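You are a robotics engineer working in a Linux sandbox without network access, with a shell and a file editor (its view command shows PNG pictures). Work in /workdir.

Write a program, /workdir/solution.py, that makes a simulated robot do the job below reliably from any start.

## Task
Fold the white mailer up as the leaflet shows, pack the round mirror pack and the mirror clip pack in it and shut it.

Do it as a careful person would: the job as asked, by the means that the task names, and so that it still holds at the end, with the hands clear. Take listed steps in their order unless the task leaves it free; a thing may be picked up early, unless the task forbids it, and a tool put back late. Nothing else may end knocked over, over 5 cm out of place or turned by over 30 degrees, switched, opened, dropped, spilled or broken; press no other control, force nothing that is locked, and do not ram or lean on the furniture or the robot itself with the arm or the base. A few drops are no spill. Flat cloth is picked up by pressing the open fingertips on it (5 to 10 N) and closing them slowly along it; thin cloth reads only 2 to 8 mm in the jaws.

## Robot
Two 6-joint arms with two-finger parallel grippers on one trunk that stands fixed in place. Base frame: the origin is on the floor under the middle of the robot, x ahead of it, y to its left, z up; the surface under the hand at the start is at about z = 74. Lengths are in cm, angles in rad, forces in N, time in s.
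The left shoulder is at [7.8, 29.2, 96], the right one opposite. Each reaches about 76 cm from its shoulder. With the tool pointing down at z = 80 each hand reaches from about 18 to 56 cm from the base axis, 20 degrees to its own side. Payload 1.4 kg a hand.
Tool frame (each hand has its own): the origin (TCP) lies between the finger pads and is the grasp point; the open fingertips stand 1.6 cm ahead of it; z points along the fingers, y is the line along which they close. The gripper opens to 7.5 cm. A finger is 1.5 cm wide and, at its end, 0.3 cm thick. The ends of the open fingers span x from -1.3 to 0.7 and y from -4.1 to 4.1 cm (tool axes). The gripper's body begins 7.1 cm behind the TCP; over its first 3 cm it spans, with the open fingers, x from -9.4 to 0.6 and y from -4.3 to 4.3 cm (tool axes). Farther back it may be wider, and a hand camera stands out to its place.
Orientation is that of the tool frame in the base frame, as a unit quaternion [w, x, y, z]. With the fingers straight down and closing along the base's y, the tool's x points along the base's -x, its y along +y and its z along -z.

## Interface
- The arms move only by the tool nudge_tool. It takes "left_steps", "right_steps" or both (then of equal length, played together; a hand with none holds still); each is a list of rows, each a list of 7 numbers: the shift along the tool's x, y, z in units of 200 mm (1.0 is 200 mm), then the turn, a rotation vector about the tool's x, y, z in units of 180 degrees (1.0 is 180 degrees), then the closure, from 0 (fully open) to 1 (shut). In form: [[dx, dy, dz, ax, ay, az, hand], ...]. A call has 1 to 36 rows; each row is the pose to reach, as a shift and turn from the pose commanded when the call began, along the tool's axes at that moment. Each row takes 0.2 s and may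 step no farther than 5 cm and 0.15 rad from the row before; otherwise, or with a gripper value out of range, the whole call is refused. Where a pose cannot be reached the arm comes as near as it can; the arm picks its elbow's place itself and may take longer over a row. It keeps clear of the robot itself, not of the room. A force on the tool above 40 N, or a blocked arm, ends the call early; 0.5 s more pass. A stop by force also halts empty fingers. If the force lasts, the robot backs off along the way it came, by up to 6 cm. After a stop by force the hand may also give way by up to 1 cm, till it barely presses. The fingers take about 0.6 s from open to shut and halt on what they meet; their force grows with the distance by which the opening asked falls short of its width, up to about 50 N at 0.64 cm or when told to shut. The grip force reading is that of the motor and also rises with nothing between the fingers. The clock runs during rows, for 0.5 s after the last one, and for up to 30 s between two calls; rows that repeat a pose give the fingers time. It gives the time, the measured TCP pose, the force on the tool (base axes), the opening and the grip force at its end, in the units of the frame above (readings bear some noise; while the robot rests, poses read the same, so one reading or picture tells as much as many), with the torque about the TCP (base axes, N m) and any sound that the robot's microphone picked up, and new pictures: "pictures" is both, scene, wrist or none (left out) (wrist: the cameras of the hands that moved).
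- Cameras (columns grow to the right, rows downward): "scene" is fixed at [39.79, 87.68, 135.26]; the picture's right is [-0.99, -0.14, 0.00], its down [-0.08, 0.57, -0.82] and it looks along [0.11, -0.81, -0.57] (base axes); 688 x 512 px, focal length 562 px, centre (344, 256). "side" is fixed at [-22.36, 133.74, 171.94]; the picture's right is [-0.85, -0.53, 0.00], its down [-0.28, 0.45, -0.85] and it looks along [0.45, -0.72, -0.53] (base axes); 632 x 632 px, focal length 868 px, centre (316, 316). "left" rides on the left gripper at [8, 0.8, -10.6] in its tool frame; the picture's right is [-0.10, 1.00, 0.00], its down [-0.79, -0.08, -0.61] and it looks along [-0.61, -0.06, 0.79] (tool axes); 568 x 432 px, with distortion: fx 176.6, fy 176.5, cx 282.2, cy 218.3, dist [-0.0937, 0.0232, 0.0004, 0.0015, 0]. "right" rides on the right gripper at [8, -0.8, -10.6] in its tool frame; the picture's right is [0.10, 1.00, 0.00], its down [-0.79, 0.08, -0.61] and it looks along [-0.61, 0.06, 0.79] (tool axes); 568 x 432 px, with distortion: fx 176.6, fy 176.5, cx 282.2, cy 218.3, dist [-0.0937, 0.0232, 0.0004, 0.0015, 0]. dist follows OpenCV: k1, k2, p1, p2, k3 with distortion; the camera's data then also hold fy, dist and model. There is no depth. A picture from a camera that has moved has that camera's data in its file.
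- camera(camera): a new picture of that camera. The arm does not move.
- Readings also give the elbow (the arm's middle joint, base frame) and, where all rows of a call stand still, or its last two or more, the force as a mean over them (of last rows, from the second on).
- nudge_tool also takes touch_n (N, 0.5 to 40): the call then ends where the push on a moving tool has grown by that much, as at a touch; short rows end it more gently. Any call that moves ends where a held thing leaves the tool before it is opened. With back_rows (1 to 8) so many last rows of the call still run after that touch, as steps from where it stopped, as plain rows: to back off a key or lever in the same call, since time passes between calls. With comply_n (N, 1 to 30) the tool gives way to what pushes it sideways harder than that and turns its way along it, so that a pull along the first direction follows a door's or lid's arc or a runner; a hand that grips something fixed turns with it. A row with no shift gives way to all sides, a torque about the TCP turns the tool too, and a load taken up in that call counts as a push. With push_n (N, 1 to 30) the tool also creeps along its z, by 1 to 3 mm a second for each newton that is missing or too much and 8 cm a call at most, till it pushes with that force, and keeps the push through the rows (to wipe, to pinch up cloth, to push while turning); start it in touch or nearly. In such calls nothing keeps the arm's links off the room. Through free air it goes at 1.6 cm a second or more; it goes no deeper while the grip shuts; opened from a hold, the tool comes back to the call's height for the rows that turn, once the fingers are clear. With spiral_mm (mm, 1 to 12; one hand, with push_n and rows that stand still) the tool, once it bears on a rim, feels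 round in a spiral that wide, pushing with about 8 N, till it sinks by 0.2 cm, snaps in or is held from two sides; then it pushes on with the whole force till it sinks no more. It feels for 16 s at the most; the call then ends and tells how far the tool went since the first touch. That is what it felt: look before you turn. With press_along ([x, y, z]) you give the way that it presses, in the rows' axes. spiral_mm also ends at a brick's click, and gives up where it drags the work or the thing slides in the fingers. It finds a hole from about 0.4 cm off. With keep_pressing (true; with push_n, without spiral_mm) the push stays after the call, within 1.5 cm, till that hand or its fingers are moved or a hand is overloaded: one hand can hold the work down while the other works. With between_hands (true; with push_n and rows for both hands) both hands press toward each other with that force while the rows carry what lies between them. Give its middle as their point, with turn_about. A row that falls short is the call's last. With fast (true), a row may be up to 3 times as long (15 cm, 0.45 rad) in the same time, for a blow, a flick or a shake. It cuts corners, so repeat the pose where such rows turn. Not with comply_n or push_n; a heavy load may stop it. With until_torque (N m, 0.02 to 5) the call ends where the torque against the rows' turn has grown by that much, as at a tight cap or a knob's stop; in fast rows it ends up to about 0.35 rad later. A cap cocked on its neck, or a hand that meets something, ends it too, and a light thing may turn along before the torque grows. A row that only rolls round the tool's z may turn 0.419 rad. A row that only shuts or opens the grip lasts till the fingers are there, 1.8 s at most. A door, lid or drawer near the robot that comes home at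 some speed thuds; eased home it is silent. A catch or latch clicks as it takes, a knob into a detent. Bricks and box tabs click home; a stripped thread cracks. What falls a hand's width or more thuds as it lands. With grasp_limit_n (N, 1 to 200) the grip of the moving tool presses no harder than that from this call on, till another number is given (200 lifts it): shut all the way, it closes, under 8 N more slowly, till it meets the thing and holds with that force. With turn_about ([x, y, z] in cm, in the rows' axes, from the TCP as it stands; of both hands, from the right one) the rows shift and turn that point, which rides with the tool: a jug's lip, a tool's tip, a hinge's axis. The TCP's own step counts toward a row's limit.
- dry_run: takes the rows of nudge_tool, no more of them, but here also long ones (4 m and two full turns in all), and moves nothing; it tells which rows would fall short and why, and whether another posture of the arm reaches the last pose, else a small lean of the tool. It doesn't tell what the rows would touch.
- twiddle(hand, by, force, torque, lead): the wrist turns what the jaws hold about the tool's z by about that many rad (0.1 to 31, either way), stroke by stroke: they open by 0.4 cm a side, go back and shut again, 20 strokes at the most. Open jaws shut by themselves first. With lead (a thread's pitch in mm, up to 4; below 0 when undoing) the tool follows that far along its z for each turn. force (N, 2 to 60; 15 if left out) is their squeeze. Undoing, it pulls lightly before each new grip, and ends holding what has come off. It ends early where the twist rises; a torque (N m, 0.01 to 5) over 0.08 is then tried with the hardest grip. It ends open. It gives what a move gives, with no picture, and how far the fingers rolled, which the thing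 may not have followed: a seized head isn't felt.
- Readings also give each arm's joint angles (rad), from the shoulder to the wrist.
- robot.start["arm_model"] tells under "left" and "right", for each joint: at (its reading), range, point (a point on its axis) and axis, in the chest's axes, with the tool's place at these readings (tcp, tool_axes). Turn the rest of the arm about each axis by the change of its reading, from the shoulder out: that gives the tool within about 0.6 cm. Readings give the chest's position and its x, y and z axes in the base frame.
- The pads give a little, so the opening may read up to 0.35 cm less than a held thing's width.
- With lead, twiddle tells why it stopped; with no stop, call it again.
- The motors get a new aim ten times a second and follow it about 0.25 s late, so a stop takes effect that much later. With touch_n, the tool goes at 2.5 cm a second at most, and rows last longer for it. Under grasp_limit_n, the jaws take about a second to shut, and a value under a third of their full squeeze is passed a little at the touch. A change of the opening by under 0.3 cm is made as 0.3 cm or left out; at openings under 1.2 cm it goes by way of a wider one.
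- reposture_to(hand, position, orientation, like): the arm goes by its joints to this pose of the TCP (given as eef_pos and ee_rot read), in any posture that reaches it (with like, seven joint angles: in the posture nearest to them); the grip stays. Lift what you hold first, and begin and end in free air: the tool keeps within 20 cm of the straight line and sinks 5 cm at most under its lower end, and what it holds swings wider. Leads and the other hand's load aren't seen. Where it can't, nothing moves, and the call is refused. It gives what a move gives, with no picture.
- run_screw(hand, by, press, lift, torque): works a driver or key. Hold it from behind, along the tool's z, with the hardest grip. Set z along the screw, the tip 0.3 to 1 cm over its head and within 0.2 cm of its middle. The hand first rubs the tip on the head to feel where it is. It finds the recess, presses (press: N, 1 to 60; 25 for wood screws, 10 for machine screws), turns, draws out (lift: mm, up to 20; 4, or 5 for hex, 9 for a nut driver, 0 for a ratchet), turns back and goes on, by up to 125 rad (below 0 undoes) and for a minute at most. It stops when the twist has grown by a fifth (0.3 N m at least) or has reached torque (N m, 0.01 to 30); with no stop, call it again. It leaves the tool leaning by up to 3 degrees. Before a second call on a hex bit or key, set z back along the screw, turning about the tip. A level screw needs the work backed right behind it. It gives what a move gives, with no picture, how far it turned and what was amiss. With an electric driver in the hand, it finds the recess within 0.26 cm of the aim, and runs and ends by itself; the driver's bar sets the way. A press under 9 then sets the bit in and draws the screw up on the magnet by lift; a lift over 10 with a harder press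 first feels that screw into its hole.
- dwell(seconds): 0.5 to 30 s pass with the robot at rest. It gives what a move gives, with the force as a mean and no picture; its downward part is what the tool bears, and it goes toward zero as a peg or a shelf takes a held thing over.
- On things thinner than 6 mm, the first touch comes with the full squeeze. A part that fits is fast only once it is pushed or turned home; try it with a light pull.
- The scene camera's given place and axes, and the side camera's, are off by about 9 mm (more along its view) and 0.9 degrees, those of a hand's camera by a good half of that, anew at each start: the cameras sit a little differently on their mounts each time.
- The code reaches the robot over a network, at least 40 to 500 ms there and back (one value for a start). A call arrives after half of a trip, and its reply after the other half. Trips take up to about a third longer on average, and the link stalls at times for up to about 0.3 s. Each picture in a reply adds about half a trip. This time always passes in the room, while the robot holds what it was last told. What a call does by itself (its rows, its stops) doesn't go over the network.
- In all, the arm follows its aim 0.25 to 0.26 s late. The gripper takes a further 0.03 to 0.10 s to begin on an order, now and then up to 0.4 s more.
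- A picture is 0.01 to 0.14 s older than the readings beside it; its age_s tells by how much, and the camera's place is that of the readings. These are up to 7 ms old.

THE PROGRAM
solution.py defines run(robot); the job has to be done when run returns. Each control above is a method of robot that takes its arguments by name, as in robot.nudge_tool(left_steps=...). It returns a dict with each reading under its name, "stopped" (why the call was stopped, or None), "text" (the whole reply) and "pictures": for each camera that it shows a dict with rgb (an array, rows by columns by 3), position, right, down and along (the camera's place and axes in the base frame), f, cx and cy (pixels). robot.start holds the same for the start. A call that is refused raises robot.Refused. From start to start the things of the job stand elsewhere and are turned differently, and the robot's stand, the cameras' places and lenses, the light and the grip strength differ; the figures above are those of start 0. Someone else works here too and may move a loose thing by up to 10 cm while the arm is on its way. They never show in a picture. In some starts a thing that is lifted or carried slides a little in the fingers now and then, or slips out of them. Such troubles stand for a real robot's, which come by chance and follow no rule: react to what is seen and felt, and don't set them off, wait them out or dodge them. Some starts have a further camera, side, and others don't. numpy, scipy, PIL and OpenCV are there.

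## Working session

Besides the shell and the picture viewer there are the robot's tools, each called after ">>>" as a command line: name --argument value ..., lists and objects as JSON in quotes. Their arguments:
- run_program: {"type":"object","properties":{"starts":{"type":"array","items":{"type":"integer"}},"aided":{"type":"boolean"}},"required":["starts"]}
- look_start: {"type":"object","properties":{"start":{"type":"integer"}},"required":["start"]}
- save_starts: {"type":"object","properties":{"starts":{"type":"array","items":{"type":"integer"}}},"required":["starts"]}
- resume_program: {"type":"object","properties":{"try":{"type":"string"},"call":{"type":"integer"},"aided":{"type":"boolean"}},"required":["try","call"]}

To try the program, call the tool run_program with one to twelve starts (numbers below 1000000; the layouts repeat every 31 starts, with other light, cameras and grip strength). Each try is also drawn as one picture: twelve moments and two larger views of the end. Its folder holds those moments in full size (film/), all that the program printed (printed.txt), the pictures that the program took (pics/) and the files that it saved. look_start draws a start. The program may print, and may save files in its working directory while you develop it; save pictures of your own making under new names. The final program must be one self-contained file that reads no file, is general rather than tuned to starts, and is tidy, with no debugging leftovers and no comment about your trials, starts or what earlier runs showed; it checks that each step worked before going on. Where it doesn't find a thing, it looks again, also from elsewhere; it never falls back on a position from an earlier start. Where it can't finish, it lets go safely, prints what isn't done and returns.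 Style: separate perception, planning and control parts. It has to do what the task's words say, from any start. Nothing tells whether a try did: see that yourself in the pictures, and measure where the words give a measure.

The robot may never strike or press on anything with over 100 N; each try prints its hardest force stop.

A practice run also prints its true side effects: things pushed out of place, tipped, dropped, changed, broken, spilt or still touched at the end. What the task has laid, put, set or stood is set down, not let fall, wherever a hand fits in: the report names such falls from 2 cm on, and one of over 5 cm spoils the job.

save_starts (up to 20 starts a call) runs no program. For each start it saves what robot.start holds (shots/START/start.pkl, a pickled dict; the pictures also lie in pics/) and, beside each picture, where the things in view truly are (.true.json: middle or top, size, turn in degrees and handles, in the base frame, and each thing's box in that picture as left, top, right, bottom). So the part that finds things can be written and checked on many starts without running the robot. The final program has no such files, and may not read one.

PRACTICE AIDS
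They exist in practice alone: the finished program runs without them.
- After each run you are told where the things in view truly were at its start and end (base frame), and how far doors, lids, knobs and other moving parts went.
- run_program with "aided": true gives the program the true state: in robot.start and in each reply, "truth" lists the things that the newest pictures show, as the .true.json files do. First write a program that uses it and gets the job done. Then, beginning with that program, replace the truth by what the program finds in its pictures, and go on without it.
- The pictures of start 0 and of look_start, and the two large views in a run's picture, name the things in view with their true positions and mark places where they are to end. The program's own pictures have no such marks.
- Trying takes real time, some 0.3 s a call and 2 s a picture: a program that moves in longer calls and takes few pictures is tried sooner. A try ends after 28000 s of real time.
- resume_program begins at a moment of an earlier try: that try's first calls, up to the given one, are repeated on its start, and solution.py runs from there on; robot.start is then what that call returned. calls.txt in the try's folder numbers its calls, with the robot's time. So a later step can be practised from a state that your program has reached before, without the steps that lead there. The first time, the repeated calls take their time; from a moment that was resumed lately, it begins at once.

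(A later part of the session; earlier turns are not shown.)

```bash
cd /workdir && ls src && wc -l src/* && grep -n "PACK_SEATS\|is_packed\|setting_down\|carry_pack\|rise <" src/*
```

```text
1_models.py
2_perception.py
3_planning.py
4_control.py
5_job.py
   319 src/1_models.py
   465 src/2_perception.py
   553 src/3_planning.py
   505 src/4_control.py
   338 src/5_job.py
  2180 total
src/3_planning.py:374:PACK_SEATS = {'round mirror pack': (0.8, 4.3), 'mirror clip pack': (0.8, -3.7)}
src/3_planning.py:377:def is_packed(pack, frame, mailer):
src/3_planning.py:429:def setting_down(p, R):
src/4_control.py:424:def carry_pack(work, pack, p, R, height):
src/4_control.py:429:        work.move(setting_down(spot, axes))
src/5_job.py:73:    if rise < 6:
src/5_job.py:261:        carry_pack(work, pack, seat[:3, 3], turn(UP, wrap(heading_of(seat) + 70, 180) - 70 - yaw) @ R, height)
src/5_job.py:291:            while not (set_down and is_packed(pack, self.packs[pack], self.mailer)):
src/5_job.py:295:                seat = self.mailer.frame @ planar(*PACK_SEATS[pack.name], 90, CARD)
```

```bash
cd /workdir && cat src/3_planning.py
```

```text
# ======================================================================================
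# Planning
#
# Routes are lists of waypoints in the mailer's frame. They are laid out for the left hand at
# work, with the right one helping; the control part mirrors them for the other side.
# ======================================================================================

@dataclass(frozen=True)
class Waypoint:
    """Brings a point of the tool to p (then on by shift); what is None stays as it is."""
    p: np.ndarray = None
    R: np.ndarray = None
    opening: float = None
    point: np.ndarray = field(default_factory=TIP.copy)
    shift: np.ndarray = field(default_factory=ZERO.copy)
    force: np.ndarray = field(default_factory=ZERO.copy)
    torque: np.ndarray = field(default_factory=ZERO.copy)
    speed: float = 3.0          # cm a row
    rows: int = 0               # spread over at least so many rows

    def but(self, *offset, **changes):
        return replace(self, **{'p': self.p + offset, **changes} if offset else changes)

    def pushing(self, force, flex=0.08):
        """With a force, and aimed ahead by what the arm bends under it (cm/N)."""
        return replace(self, p=self.p + flex * force, force=force)


def by(*shift, **rest):
    return Waypoint(shift=vec(*shift), **rest)


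def both(waypoint):
    """A waypoint for the left hand and its like for the right one."""
    return waypoint, waypoint.but(0, -2 * waypoint.p[1], 0)


def leaning(yaw=0, toward=0, tilt=0):
    """Fingers down and turned by yaw, then swung by tilt toward a bearing."""
    return turn(turn(UP, toward) @ EY, -tilt) @ turn(UP, yaw) @ DOWN


def pointing(bearing, dip):
    """Fingers toward a bearing and below the horizontal by dip, the camera under them."""
    return turn(UP, bearing) @ turn(EY, dip - 90) @ DOWN


def tool_axes(fingers_along, jaws_along):
    z = fingers_along / np.linalg.norm(fingers_along)
    y = jaws_along - z * (jaws_along @ z)
    y = y / np.linalg.norm(y)
    return np.c_[cross(y, z), y, z]


def sin(degrees):
    return np.sin(np.radians(degrees))


def cos(degrees):
    return np.cos(np.radians(degrees))


def fingertip(side, opening, x=TIP[0]):
    """The end of the finger on the tool's +y (side > 0) or -y side."""
    return vec(x, np.sign(side) * opening / 2, TIP[2])


def touching(frame, name, spot, R, shape=np.vstack(fingers(0)), inside=False):
    """Where the fingertips are when the fingers' shape just touches a panel's outer (or inner) face."""
    p = apply(frame, (*spot, 0))
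    points = apply(inverse(frame) @ placing(TIP, p, R), shape)
    heights = np.r_[0, points[within(name, points, 0.05), 2]]
    return p + frame[:3, 2] * (CARD - heights.min() if inside else -heights.max())


def pressing(spot, R, force, height):
    """Shut fingers come down on the card and hold it against the table."""
    p = vec(*spot, 0)
    return [Waypoint(p + height * UP, R, 0), Waypoint(p + 1.2 * UP, speed=1.3), Waypoint(p, speed=0.4),
            Waypoint(force=-force * UP, speed=1)]


def letting_up(height):
    return [Waypoint(speed=1), by(0, 0, height)]


# ---- Where the hands wait and look from, and where the mailer has to stand ---------------------

STANDBY = Waypoint(vec(-6, 20, 17), pointing(0, 75), 0)
ASIDE = Waypoint(vec(33, 40, 16), pointing(0, 66), 0)     # in the robot's frame
OVERVIEW = Waypoint(vec(30, 14, 23), pointing(0, 88), 0)
SEARCH_TOUR = [ASIDE] + [Waypoint(vec(*p), pointing(bearing, dip), 0) for p, bearing, dip in (
    ((34, 18, 18), -20, 70), ((34, 48, 14), 40, 70), ((46, 34, 16), 0, 60), ((24, 45, 16), 70, 90))]
CALIBRATION_TOUR = [Waypoint(vec(*p), leaning(*lean), 0) for p, lean in (
    ((0, 8, 13), (0, 0, 0)), ((0, 8, 12), (-70, -60, 15)), ((3, 0, 7), (-45, -45, 30)), ((-4, 2, 7), (30, -60, 15)),
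    ((5, 14, 7), (50, 0, 20)), ((-2, 16, 7), (-30, 0, 0)), ((-6, 12, 9), (-90, -90, 25)), ((8, 6, 9), (0, -20, 25)))]


class Station(namedtuple('Station', 'x y heading slack')):
    def frame(self, table):
        return planar(self.x, self.y, self.heading, table)

    def holds(self, mailer):
        offset = (*(mailer.frame[:2, 3] - self[:2]), wrap(heading_of(mailer.frame) - self.heading))
        return (np.abs(offset) <= self.slack).all()


def front_overhangs(edge):
    """With a far table edge the front wall is taken from below instead of being levered up."""
    return edge > 28.5


def plan_stations(edge):
    """A place within the arms' reach for each kind of work, given the x of the table's near edge."""
    far = max(0, edge - 29)
    front = edge + 9.5 if front_overhangs(edge) else max(40.5, edge + 16)
    return {'back': Station(np.interp(edge, (26, 29, 32), (34.3, 35, 37)), 6.5 + 0.67 * far, 2.7 * far, (1.6, 1.5, 4)),
            'front': Station(front, 1 + 1.2 * max(0, front - 40.5), 0, (1.2, 1.7, 4)),
            'sweep': Station(front, 1 + 1.2 * max(0, front - 40.5), 0, (2.5, 3, 7)),
            'tray': Station(39.8, 0, 0, (1.7, 2.5, 5)),
            'lid flaps': Station(40.5, 0, 0, (2.5, 3, 6)),
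            'tuck': Station(42, -2, 20, (2.5, 2.5, 4)),
            'shut': Station(np.clip(edge + 10, 38, 41), -3, 90, (2, 2.5, 5)),
            'half shut': Station(np.clip(edge + 10, 38, 41), -3, 90, (6, 8, 20))}


def drag_grips(mailer, goal):
    """Ways to press on the two outer walls, far apart for leverage; the most upright first."""
    level = turn(UP, -heading_of(mailer.frame))
    x = -2 if mailer['back'] > 20 else np.clip(34 - min(mailer.frame[0, 3], goal[0, 3]), -2, 5)
    return [{role: Waypoint(vec(x, 14.5 * s, 0), level @ leaning(yaw * s, yaw * s, tilt)) for role, s in SIGN.items()}
            for yaw, tilt in ((-88, 5), (-80, 15), (-70, 25), (-60, 35))]


# ---- Lifting a flap that lies flat -----------------------------------------------------

Flap = namedtuple('Flap', 'hinge outward length lean lift room rest')
WING_FLAP = Flap(vec(20.5, WING_CREASE, 0), EY, WING_END - WING_CREASE, 30, 45, 0.6, 3)
FRONT_FLAP = Flap(vec(-HALF_DEPTH, 4, 0), -EX, WALL, 20, 36, 0.85, 10)
INNER_FLAP = Flap(vec(0, INNER_CREASE, 0), EY, INNER_END - INNER_CREASE, 16, 37, 0.7, 5)


def astride(outward, lean, tip_over=1.5):
    """Jaws across a flap, the hand leaning along its crease and a little over its hinge."""
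    along, jaws = (EX, EY) if abs(outward[1]) > 0.5 else (-EY, EX)
    return turn(cross(UP, outward), tip_over) @ tool_axes(along * sin(lean) - UP * cos(lean), jaws)


def flap_pivot(flap, R, point, p, force):
    """The hand tips over about the finger that stands on the hinge, so the other one lifts the edge."""
    angles = [3, *np.linspace(0, flap.lift, int(flap.lift / 6) + 2)[1:]]
    return [Waypoint(p, turn(cross(flap.outward, UP), a) @ R, point=point, force=force, speed=0.25 if a < 4 else 1.3)
            for a in angles]


# ---- The back wall, by the lid's wing as a handle ----------------------------------------

def wing_handle(back, lid, wing, swivel, out=0.0, above=0.0):
    frame = panel_frames({'back': back, 'lid': lid, 'left wing': wing})['left wing']
    R = frame[:3, :3] @ tool_axes(vec(sin(swivel), -cos(swivel), 0), -UP)
    return Waypoint(apply(frame, (19.2, 12, CARD / 2 + above)) - out * R[:, 2], R)


def wing_scoop():
    """The lower finger slides under the lifted wing."""
    handle = wing_handle(0, 0, 30, wing_swivel(0), above=1.2)
    lower = fingertip(-handle.R[2, 1], 3.8)
    beside = Waypoint(vec(19.5, 16.5, 0.7), handle.R, 3.75, lower)
    return [beside.but(-1.5, 2.5, 6.3), beside.but(0, 0.5, 2.3), beside.but(speed=1), beside.but(0, -2.9, 0, speed=0.7),
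            handle.but(speed=0.7)]


def wing_loaded(back, lid, wing, swivel, wall_moment, lid_moment):
    """The handle with the wrench that bends the wall's and the lid's creases by these moments."""
    push = (wall_moment - lid_moment) / (WALL / 100)
    torque = (push * 0.058 * cos(lid) - lid_moment) * EY
    return wing_handle(back, lid, wing, swivel).pushing(push * vec(-sin(back), 0, cos(back)), 0.06).but(
        torque=torque, speed=1)


def wing_swivel(back):
    return np.interp(back, (0, 100), (14, -28))


def wing_approach(mailer):
    """The open jaws come round a wing that stands clear of the table."""
    state = mailer['back'], mailer['lid'], mailer['left wing'], wing_swivel(mailer['back'])
    near = wing_handle(*state, out=7)
    return [near.but(0, 0, 3, opening=5), near, wing_handle(*state).but(speed=1)]


def back_wall_overfold(start, top):
    """Up with the lid straight, then on beyond upright with the lid bent back."""
    up = [wing_loaded(a, 3, np.interp(a, (40, 100), (30, 10)), wing_swivel(a), 0.1 + a / 300, 0.05 + a / 600)
          for a in (15, 30, 45, 60, 75, 90, 102) if a > start]
    return up + [wing_loaded(a, 105 - a, 6, -28, 0.1 + a / 350, (105 - a) / 220) for a in (115, 128, top)]


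def back_wall_return():
    return [wing_loaded(*state, 0) for state in ((140, -38, 6, -28, 0.3), (120, -32, 8, -28, 0.15),
                                                 (100, -25, 10, -25, 0), (88, -22, 10, -22, 0))]


def wing_release():
    away = wing_handle(88, -22, 10, -22, out=7)
    return away.but(R=turn(UP, 13) @ away.R, speed=1.5)


# ---- The front wall ----------------------------------------------------------------------

LIFTED = 7      # from this angle on, a fingertip fits between the table and the wall's edge


def front_edge(start, angle, share=1.0, depth=1.1, out=0.0, speed=1.0):
    """The outer finger behind the front wall's free edge, which lies `depth` up the finger."""
    tip_over, opening, push, pull = (np.interp(angle, (10, 45, 65, 85, 105, 125, 145), row) for row in (
        (22, 22, 20, 15, 10, 5, 5), (7.5, 7.5, 6, 4.9, 4.9, 4.9, 4.9),
        (3, 4, 5.5, 6.5, 7.5, 8, 9), (3, 2, 2, 4, 4, 2, 0)))
    up, normal = vec(-cos(angle), 0, sin(angle)), vec(sin(angle), 0, cos(angle))
    slope = max(angle, 90 - tip_over)
    p = vec(-HALF_DEPTH - out, 2.5, CARD / 2) + WALL * up - CARD / 2 * normal - depth * vec(-cos(slope), 0, sin(slope))
    force = share * (push * np.clip((angle - start) / 15, 0, 1) * normal - pull * up)
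    waypoint = Waypoint(p, astride(-EX, 33, tip_over), opening, fingertip(-1, opening, 0.3), speed=speed)
    waypoint = waypoint.pushing(force, 0.06)
    return waypoint.but(0, 0, max(0.0, 0.3 - waypoint.p[2])) if angle > 90 or start >= LIFTED else waypoint


def front_wall_sweep(start, top):
    """The way in under the edge, the overfold and the way back."""
    approach = [front_edge(start, start, 0, -5, 1.2, 3), front_edge(start, start, 0, -2, 1.2, 2),
                front_edge(start, start, 0, 0, 0.9, 1), front_edge(start, start, 0, 1.1, 0.6, 0.25)]
    fold = [front_edge(start, start).but(rows=6), front_edge(start, start + 4, speed=0.2)]
    fold += [front_edge(start, a, speed=0.6 if a < 40 else 1) for a in np.linspace(start + 15, top, 6)]
    back = [front_edge(start, top * part, share) for part, share in ((0.88, 0.5), (0.74, 0.1), (0.6, 0), (0.48, 0))]
    return approach, fold, back


def front_wall_ease(angle):
    """Shut fingers push the front wall back out from inside."""
    R = astride(-EX, 25, 0)
    p = touching(panel_frames({'front': angle})['front'], 'front', (-11.8, 6), R, inside=True)
    start = Waypoint(p + 3.5 * EX, R, 0)
    return [start.but(0, 0, 6), start.but(speed=1.5), Waypoint(p, speed=0.8), start.but(speed=1), start.but(0, 0, 6)]


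# ---- Ears and side walls -----------------------------------------------------------------

EAR_STATIONS = (-45, 0, 60, 135)
EAR_LEANS = {'front': ((55, 0, 15), (58, -15, 16), (60, -70, 15), (55, -100, 12)),
             'back': ((40, -80, 40), (60, -90, 35), (65, -90, 28), (60, -45, 22))}


def ear_fold(mailer, wall, top):
    """Shut fingers sweep an ear in, well beyond square. Gives the fold and the way back."""
    name, behind = f'left {wall} ear', wall == 'back'
    start = mailer[name]

    def at(angle, share=1.0, off=0.0, speed=1.2):
        frame = panel_frames({'front': 86, 'back': 85, name: angle})[name]
        R = leaning(*(np.interp(angle, EAR_STATIONS, column) for column in np.transpose(EAR_LEANS[wall])))
        spot = (9.85 if behind else -9.85, EAR_CREASE + np.interp(angle, EAR_STATIONS, (4.8, 4.8, 4.4, 3.9)))
        force = share * (0.4 + 1.4 * (angle - start) / (140 - start)) * frame[:3, 2]
        return Waypoint(touching(frame, name, spot, R) - off * frame[:3, 2], R, 0, speed=speed).pushing(force)

    first, last = at(start, 0, 1.2, 1.5), at(top / 2, 0, 0.7)
    approach = ([first.but(-7, 6.5, 6, speed=3), first.but(0, 4.5, 0)] if behind
                else [first.but(0, 0, 7, speed=3), first.but(0, 0, 4.5)])
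    fold = [at(angle) for angle in np.linspace(start + 10, top, 12)]
    return approach + [first] + fold, [at(top * 0.85, 0.5), at(top * 0.68, 0), last, last.but(-2 * behind, 2, 7)]


def ear_handle(mailer, wall, angle):
    """The jaws on an ear that is folded in, with its wall at this angle."""
    up = EX if wall == 'back' else -EX
    frame = panel_frames({**mailer.angles, wall: angle})[f'left {wall} ear']
    R = frame[:3, :3] @ tool_axes(-up - (0.5 if wall == 'back' else -0.15) * EY, -UP)
    return Waypoint(apply(frame, 11.2 * up + vec(0, EAR_CREASE + 3.8, CARD / 2)), R)


def over_side_wall(tilt, pitch=-8):
    """Jaws across the side wall; the hand leans outward by tilt and toward the lid by pitch."""
    return turn(EY, pitch) @ leaning(0, -90, tilt)


# The angle of the outer wall and the bend between it and the inner wall; the fingertip's x and its distance from the
# inner wall's crease; the tilt and pitch of the hand, its opening, and its push inward and downward.
Stage = namedtuple('Stage', 'outer bend x radius tilt pitch opening inward down')
RAISING = [Stage(*row) for row in (
    (3, 33, -1, 5.2, 50, -8, 0, 2.2, 0),
    (10, 44, -1, 5.2, 50, -8, 0, 2.5, 0),
    (30, 44, -1, 5.2, 50, -8, 0, 2.5, 0.6),
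    (50, 42, -1, 5.2, 48, -8, 0, 2.2, 1.2),
    (70, 40, -1, 5.2, 46, -8, 0, 2, 1.5),
    (90, 38, -1, 5.2, 45, -8, 0, 2, 1.8))]
# Only a push close to the wall's narrow top breaks that crease in; farther out, the inner crease alone gives way.
ROLLING = [Stage(*row) for row in (
    (65, 25, -5, 1.9, 46, 0, 5.5, 2.5, 0),
    (89, 32, -5, 1.9, 43, 4, 6, 4, 1),
    (90, 52, -5, 2, 40, 8, 6.3, 6.5, 3),
    (90, 75, -5, 2.6, 38, 10, 6.3, 5, 4.5),
    (88, 97, -5, 3.8, 31, 12, 5.2, 4, 4),
    (88, 120, -5, 4.8, 22, 12, 4.8, 3, 3.6),
    (88, 142, -5, 4.8, 17, 12, 3.7, 1.5, 2.4),
    (86, 163, -5, 4.6, 10, 12, 2.3, 1.5, 1.3))]


def bend_of(mailer):
    return mailer['left top'] + mailer['left inner']


def is_closed(mailer):
    return mailer['left outer'] > 84 and bend_of(mailer) > 168


def on_inner_wall(stage, off=0.0, speed=1.0):
    """The inner fingertip on the inner wall's outer face, or so far off it."""
    top = stage.bend * (0.25 + 0.25 * (stage.bend / 180) ** 2)
    frame = panel_frames({'left outer': stage.outer, 'left top': top, 'left inner': stage.bend - top})['left inner']
    R = over_side_wall(stage.tilt, stage.pitch)
    p = touching(frame, 'left inner', (stage.x, INNER_CREASE + stage.radius), R, fingers(0)[1]) - off * frame[:3, 2]
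    waypoint = Waypoint(p, R, stage.opening, fingertip(-1, stage.opening), speed=speed)
    return waypoint.pushing(-stage.inward * EY - stage.down * UP)


def at_rest(stage, outer, bend):
    return stage._replace(outer=outer, bend=bend, inward=0, down=0)


def side_wall_raise(mailer):
    """Shut fingers slide under the inner wall's edge and stand the side wall up. Gives the way up and the way back."""
    outer, bend = mailer['left outer'], bend_of(mailer)
    first = on_inner_wall(at_rest(RAISING[0], outer, bend))
    low = first.but(0, 0.3, max(0.0, 0.3 - first.p[2]))
    approach = [low.but(0, 4, 5, speed=3), low.but(0, 2.5, 1), low.but(0, 1.8, 0, speed=0.4),
                low.but(force=-2 * EY - 0.5 * UP, speed=0.15)]
    up = [on_inner_wall(stage, speed=0.5 if stage.outer < 15 else 1) for stage in RAISING
          if stage.outer + stage.bend > outer + bend + 8]
    back = [on_inner_wall(at_rest(RAISING[0], angle, 20), speed=1.5) for angle in (85, 65, 45)]
    return approach + up, back + [back[-1].but(0, 4, 2)]


def side_wall_roll(mailer):
    """The inner finger rolls the inner wall over, while the outer one keeps the outer wall upright.

    Gives the approach and the roll, both from the stage at which the wall stands."""
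    outer, bend = mailer['left outer'], bend_of(mailer)
    if outer > 78:
        return [Waypoint(vec(-5, 9, 11), over_side_wall(2, 12), 7)], [Waypoint(vec(-5, 9, 5), speed=1)]
    ahead = [stage for stage in ROLLING
             if stage.outer > outer + 2 and stage.outer + stage.bend > min(outer + bend, 140) + 8]
    first = on_inner_wall(at_rest(ahead[0], outer, bend)._replace(opening=4 if outer + bend < 100 else 7.4), 1.5)
    return [first.but(0, 4, 4, speed=3), first], [on_inner_wall(stage, speed=0.5) for stage in ahead]


def on_side_wall(force, opening, **rest):
    """Astride the wall's front end, the hand leans back so that the far edge of its body bears on the wall's top."""
    R, lever = over_side_wall(2, 12), 0.07
    return Waypoint(vec(-5.2, 10.5, 1), R, opening, force=-force * UP, torque=lever * force * EY, **rest)


def inner_wall_handle(outer, slope, out=0.0):
    """The jaws on the inner wall, which stands at `slope` to the table."""
    frame = panel_frames({'left outer': outer, 'left top': (slope - outer) / 4,
                          'left inner': (slope - outer) * 3 / 4})['left inner']
    R = over_side_wall(90 - slope)
    return Waypoint(apply(frame, (-0.5, INNER_END - 2.3, CARD / 2)) - out * R[:, 2], R, speed=1)


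# ---- The packs ---------------------------------------------------------------------------

GRASP_POINT = vec(-0.6, 0, 0.9)
PACK_SEATS = {'round mirror pack': (0.8, 4.3), 'mirror clip pack': (0.8, -3.7)}


def is_packed(pack, frame, mailer):
    """Whether a pack lies on the tray's floor, clear of the wings' way and of the strip behind the front wall."""
    x, y, _ = apply(inverse(mailer.frame) @ frame, pack_corners(pack)).T
    return x.min() > -2.9 and x.max() < HALF_DEPTH and np.abs(y).max() < 9.1


def work_area(frames):
    """Map over GRID of what the mailer sweeps between these frames, and the hands beside it."""
    swept = [footprint(between(a, b, u, ZERO), GRID, 6.5)
             for a, b in zip(frames, frames[1:]) for u in np.linspace(0, 1, 5)]
    beside = (GRID_X > 30) & (np.abs(GRID_Y) < 42)
    return np.any(swept, axis=0) | beside | ((GRID_X > 43) & (GRID_Y > 0) & (GRID_Y < 50))


def cell_of(p):
    return tuple(np.clip(np.round((p[:2] - GRID[0, 0]) / CELL).astype(int), 0, np.array(GRID_X.shape) - 1))


def parking_spot(ground, taken, here, shoulder):
    """The handiest free spot that a pack can be carried to in a straight line, or None."""
    ground = ground | (np.linalg.norm(GRID - here[:2], axis=-1) < 7.5) & ground.any(1)[:, None]
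    ground = cv2.morphologyEx(ground.astype(np.uint8), cv2.MORPH_CLOSE, np.ones((4, 4), np.uint8))
    room = CELL * cv2.distanceTransform(ground, cv2.DIST_L2, 5)
    reach = np.linalg.norm(GRID - shoulder[:2], axis=-1)
    cost = np.linalg.norm(GRID - here[:2], axis=-1) + np.maximum(reach - 32, 0) - 2 * np.minimum(room, 9)
    usable = (room > 5) & ~taken & (reach > 20) & (reach < 42) & (GRID_X > 25)
    for spot in GRID[usable][np.argsort(cost[usable])]:
        if all(room[cell_of(p)] > 3 for p in np.linspace(here[:2], spot, 12)):
            return spot
    return None


def grasp_axes(pack, frame, shoulder):
    """Tool orientations with the jaws across a pack's width: upright ones first, then leaning outward."""
    period = 90 if pack.size[0] - pack.size[1] < 0.5 else 180
    outward = np.degrees(np.arctan2(*(frame[:2, 3] - shoulder[:2])[::-1]))
    handy = outward - 30
    yaws = handy + vec(*sorted(wrap(heading_of(frame) - handy, period) + vec(-1, 0, 1) * period, key=abs))
    return [(yaw, leaning(yaw, outward, tilt)) for tilt in (0, 8, 16, 24, 32) for yaw in yaws
            if abs(yaw - outward) < 112]


def hovering(p, R):
    return Waypoint(p + 7.5 * UP, R, SPAN, GRASP_POINT)


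def reaching_for(p, R):
    """Open jaws come down round a pack that lies at p."""
    grasp = Waypoint(p + 1.1 * UP, R, SPAN, GRASP_POINT)
    return [grasp.but(0, 0, 2, speed=1.5), grasp.but(speed=0.6)]


def setting_down(p, R):
    seat = Waypoint(p + 1.1 * UP, R, point=GRASP_POINT)
    return [seat.but(0, 0, 1.5, speed=1.5), seat.but(speed=0.4, force=-2 * UP)]


# ---- The tuck flap and the wings -----------------------------------------------------------

def lid_frames(rise, tuck=0.0):
    """The frames with the lid `rise` above shut."""
    return panel_frames({'back': 91, 'lid': 89 - rise, 'tuck': tuck})


def rise_of(mailer):
    return 180 - mailer['back'] - mailer['lid']


def tuck_handle(rise, tuck, out=0.0):
    frame = lid_frames(rise, tuck)['tuck']
    R = frame[:3, :3] @ tool_axes(vec(-sin(18), -cos(18), 0), -UP)
    return Waypoint(apply(frame, (TUCK_CREASE + 3.8, 6, CARD / 2)) - out * R[:, 2], R)


def tuck_loaded(rise, tuck, share=1.0):
    """The handle with the wrench that bends the tuck's crease and leaves the lid's alone."""
    moment = share * np.interp(tuck, (0, 15, 120), (0.04, 0.18, 0.42))
    lid, handle = lid_frames(rise)['lid'], tuck_handle(rise, tuck)
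    force = -moment / 0.13 * lid[:3, 2]
    lever = handle.p - apply(lid, (TUCK_CREASE, 0, CARD / 2))
    return handle.but(force=force, torque=(-moment - cross(lever, force)[1] / 100) * EY, speed=1.3)


def tuck_crease(mailer, top):
    """The jaws take the tuck flap from the side. Gives the approach, the fold and the way back."""
    rise, start = rise_of(mailer), mailer['tuck']
    near = tuck_handle(rise, start, 7)
    approach = [Waypoint(near.p - 7 * EX, pointing(-60, 35), 6), near, tuck_handle(rise, start).but(speed=1.2)]
    fold = [tuck_loaded(*state) for state in ((99, 20), (99, 45), (103, 70), (109, top)) if state[1] > start]
    return approach, fold, [tuck_loaded(106, top - 17, 0.4), tuck_loaded(104, 0.6 * top, 0)]


def wing_grip(lid, wing, out=0.0):
    frame = panel_frames({'back': 89, 'lid': lid, 'left wing': wing})['left wing']
    R = frame[:3, :3] @ tool_axes(vec(-sin(25), -cos(25), 0), -UP)
    return Waypoint(apply(frame, (20.3, 11.6, CARD / 2)) - out * R[:, 2], R)


def wing_crease(mailer):
    """The jaws take the wing and turn it forward. Gives the approach, the fold and the way back."""
    lid, start = 91 - rise_of(mailer), mailer['left wing']
    p = wing_grip(lid, start).p
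    R = turn(EY, np.clip(1 - lid, -10, 10)) @ pointing(-76 + 0.7 * start, 25)
    approach = [Waypoint(p - 8 * R[:, 2] + vec(-5, 0, 3), pointing(-60, 40), 5.25), Waypoint(p - 7 * R[:, 2], R),
                Waypoint(p, speed=1.2), wing_grip(-10, max(22, start)).but(opening=1.9, speed=1)]
    fold = [wing_grip(-3, a).but(torque=0.001 * a * UP, speed=1.5) for a in np.linspace(max(35, start), 102, 5)]
    return approach, fold, [wing_grip(-3, a).but(speed=2) for a in (90, 75, 60)]


def wing_flatten(mailer, top):
    """The front finger sweeps the wing on and pinches it against the lid. Gives the fold and the way back."""
    lid, start = 91 - rise_of(mailer), mailer['left wing']
    R = turn(EY, np.clip(1 - lid, -10, 10)) @ pointing(-78, 21)

    def at(angle, share=1.0, out=0.0):
        frame = panel_frames({'back': 89, 'lid': lid, 'left wing': angle})['left wing']
        opening = np.interp(angle, (0, 60, 100, 130, 180), (3, 5.8, 5.6, 3.9, 0.6))
        p = apply(frame, (20.3, WING_CREASE + 4.2, -np.interp(angle, (0, 60, 110), (0.5, 0.3, 0)))) + out * EY
        force = -share * np.interp(angle, (50, 70, 110, 140, 170), (0.3, 1.2, 2.2, 1.5, 0)) * EY
        return Waypoint(p, R, opening, fingertip(-R[0, 1], opening), speed=1).pushing(force)

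    fold = [at(start, 0, 7).but(speed=3), at(start, 0, 1.2), at(start + 10)]
    fold += [at(a) for a in (80, 95, 115, 135, 155, top) if a > start + 10]
    return fold, [at(a, 0) for a in (150, 130, 110, 95)] + [at(90, 0, 7)]


# ---- Shutting the lid: the mailer stands sideways, its lid toward the left hand ----------------

def from_behind(dip):
    return turn(UP, 180) @ pointing(0, dip)


def sideways(frame):
    return bool(heading_of(frame) > 50)


def over_the_top():
    """The left hand's way from the front wall to behind the upright lid."""
    R = pointing(-120, 65)
    return [Waypoint(vec(-8, 6, 18), R, 0), Waypoint(vec(-6, 11, 27), R), Waypoint(vec(16, 11, 27), R, 0)]


def lid_push(start, rise, share=1.0):
    R = turn(UP, 15) @ from_behind(np.interp(rise, (0, 110), (72, 16)))
    frame = lid_frames(rise)['lid']
    force = share * np.interp(rise, (0, start - 15, start), (3.5, 1.3, 0)) * frame[:3, 2]
    return Waypoint(touching(frame, 'lid', (23, 0), R), R, 0, speed=1.2).pushing(force)


def wall_stop(wall, spot):
    """Open jaws against the outside of the front or the back wall, so that the box cannot slide."""
    R = pointing(0, 38) if wall == 'front' else from_behind(36)
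    return Waypoint(touching(panel_frames({wall: 90})[wall], wall, (spot, 0), R, np.vstack(fingers(SPAN))),
                    R, SPAN, speed=1)


def lid_corner(rise, tuck, lean=22, dip=None):
    """One finger on the tuck flap and one on the lid; with dip, the one on the lid alone."""
    frames = lid_frames(rise, tuck)
    on_tuck = apply(frames['tuck'], (TUCK_CREASE + np.interp(rise, (14, 28), (2.5, 4)), 0, 0))
    on_lid = apply(frames['lid'], (TUCK_CREASE - 4, 0, 0))
    span, both = on_lid - on_tuck, dip is None
    if both:
        dip = min(90 - np.degrees(np.arctan2(span[2], span[0])), np.interp(rise, (36, 60), (90, 70)))
    R = turn(EY, dip - 90) @ turn(UP, -90) @ turn(EY, -lean) @ DOWN
    opening = min(np.linalg.norm(span), SPAN) if both else SPAN
    force = frames['lid'][:3, 2] * np.interp(rise, (0, 35, 55), (4, 1.5, 0))
    force = force + both * 0.06 * max(tuck - 50, 0) * frames['tuck'][:3, 2]
    finger = fingertip(-R[0, 1] if both else R[0, 1], opening, 0.45)
    return Waypoint(on_tuck if both else on_lid, R, opening, finger, speed=0.8).pushing(force, 0.06)


def tuck_way(mailer, top):
    """Lower the lid, bend the tuck flap in until it meets the wings, and keep it so while it passes the rim."""
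    above = [(min(rise, max(36, rise_of(mailer))), max(tuck, mailer['tuck']))
             for rise, tuck in ((54, 58), (44, 62), (37, 72), (36, 86), (36, 100), (36, 113))]
    return [lid_corner(*state) for state in above + [(36, top), (29, top), (22, top - 4), (15, 108)]]
```

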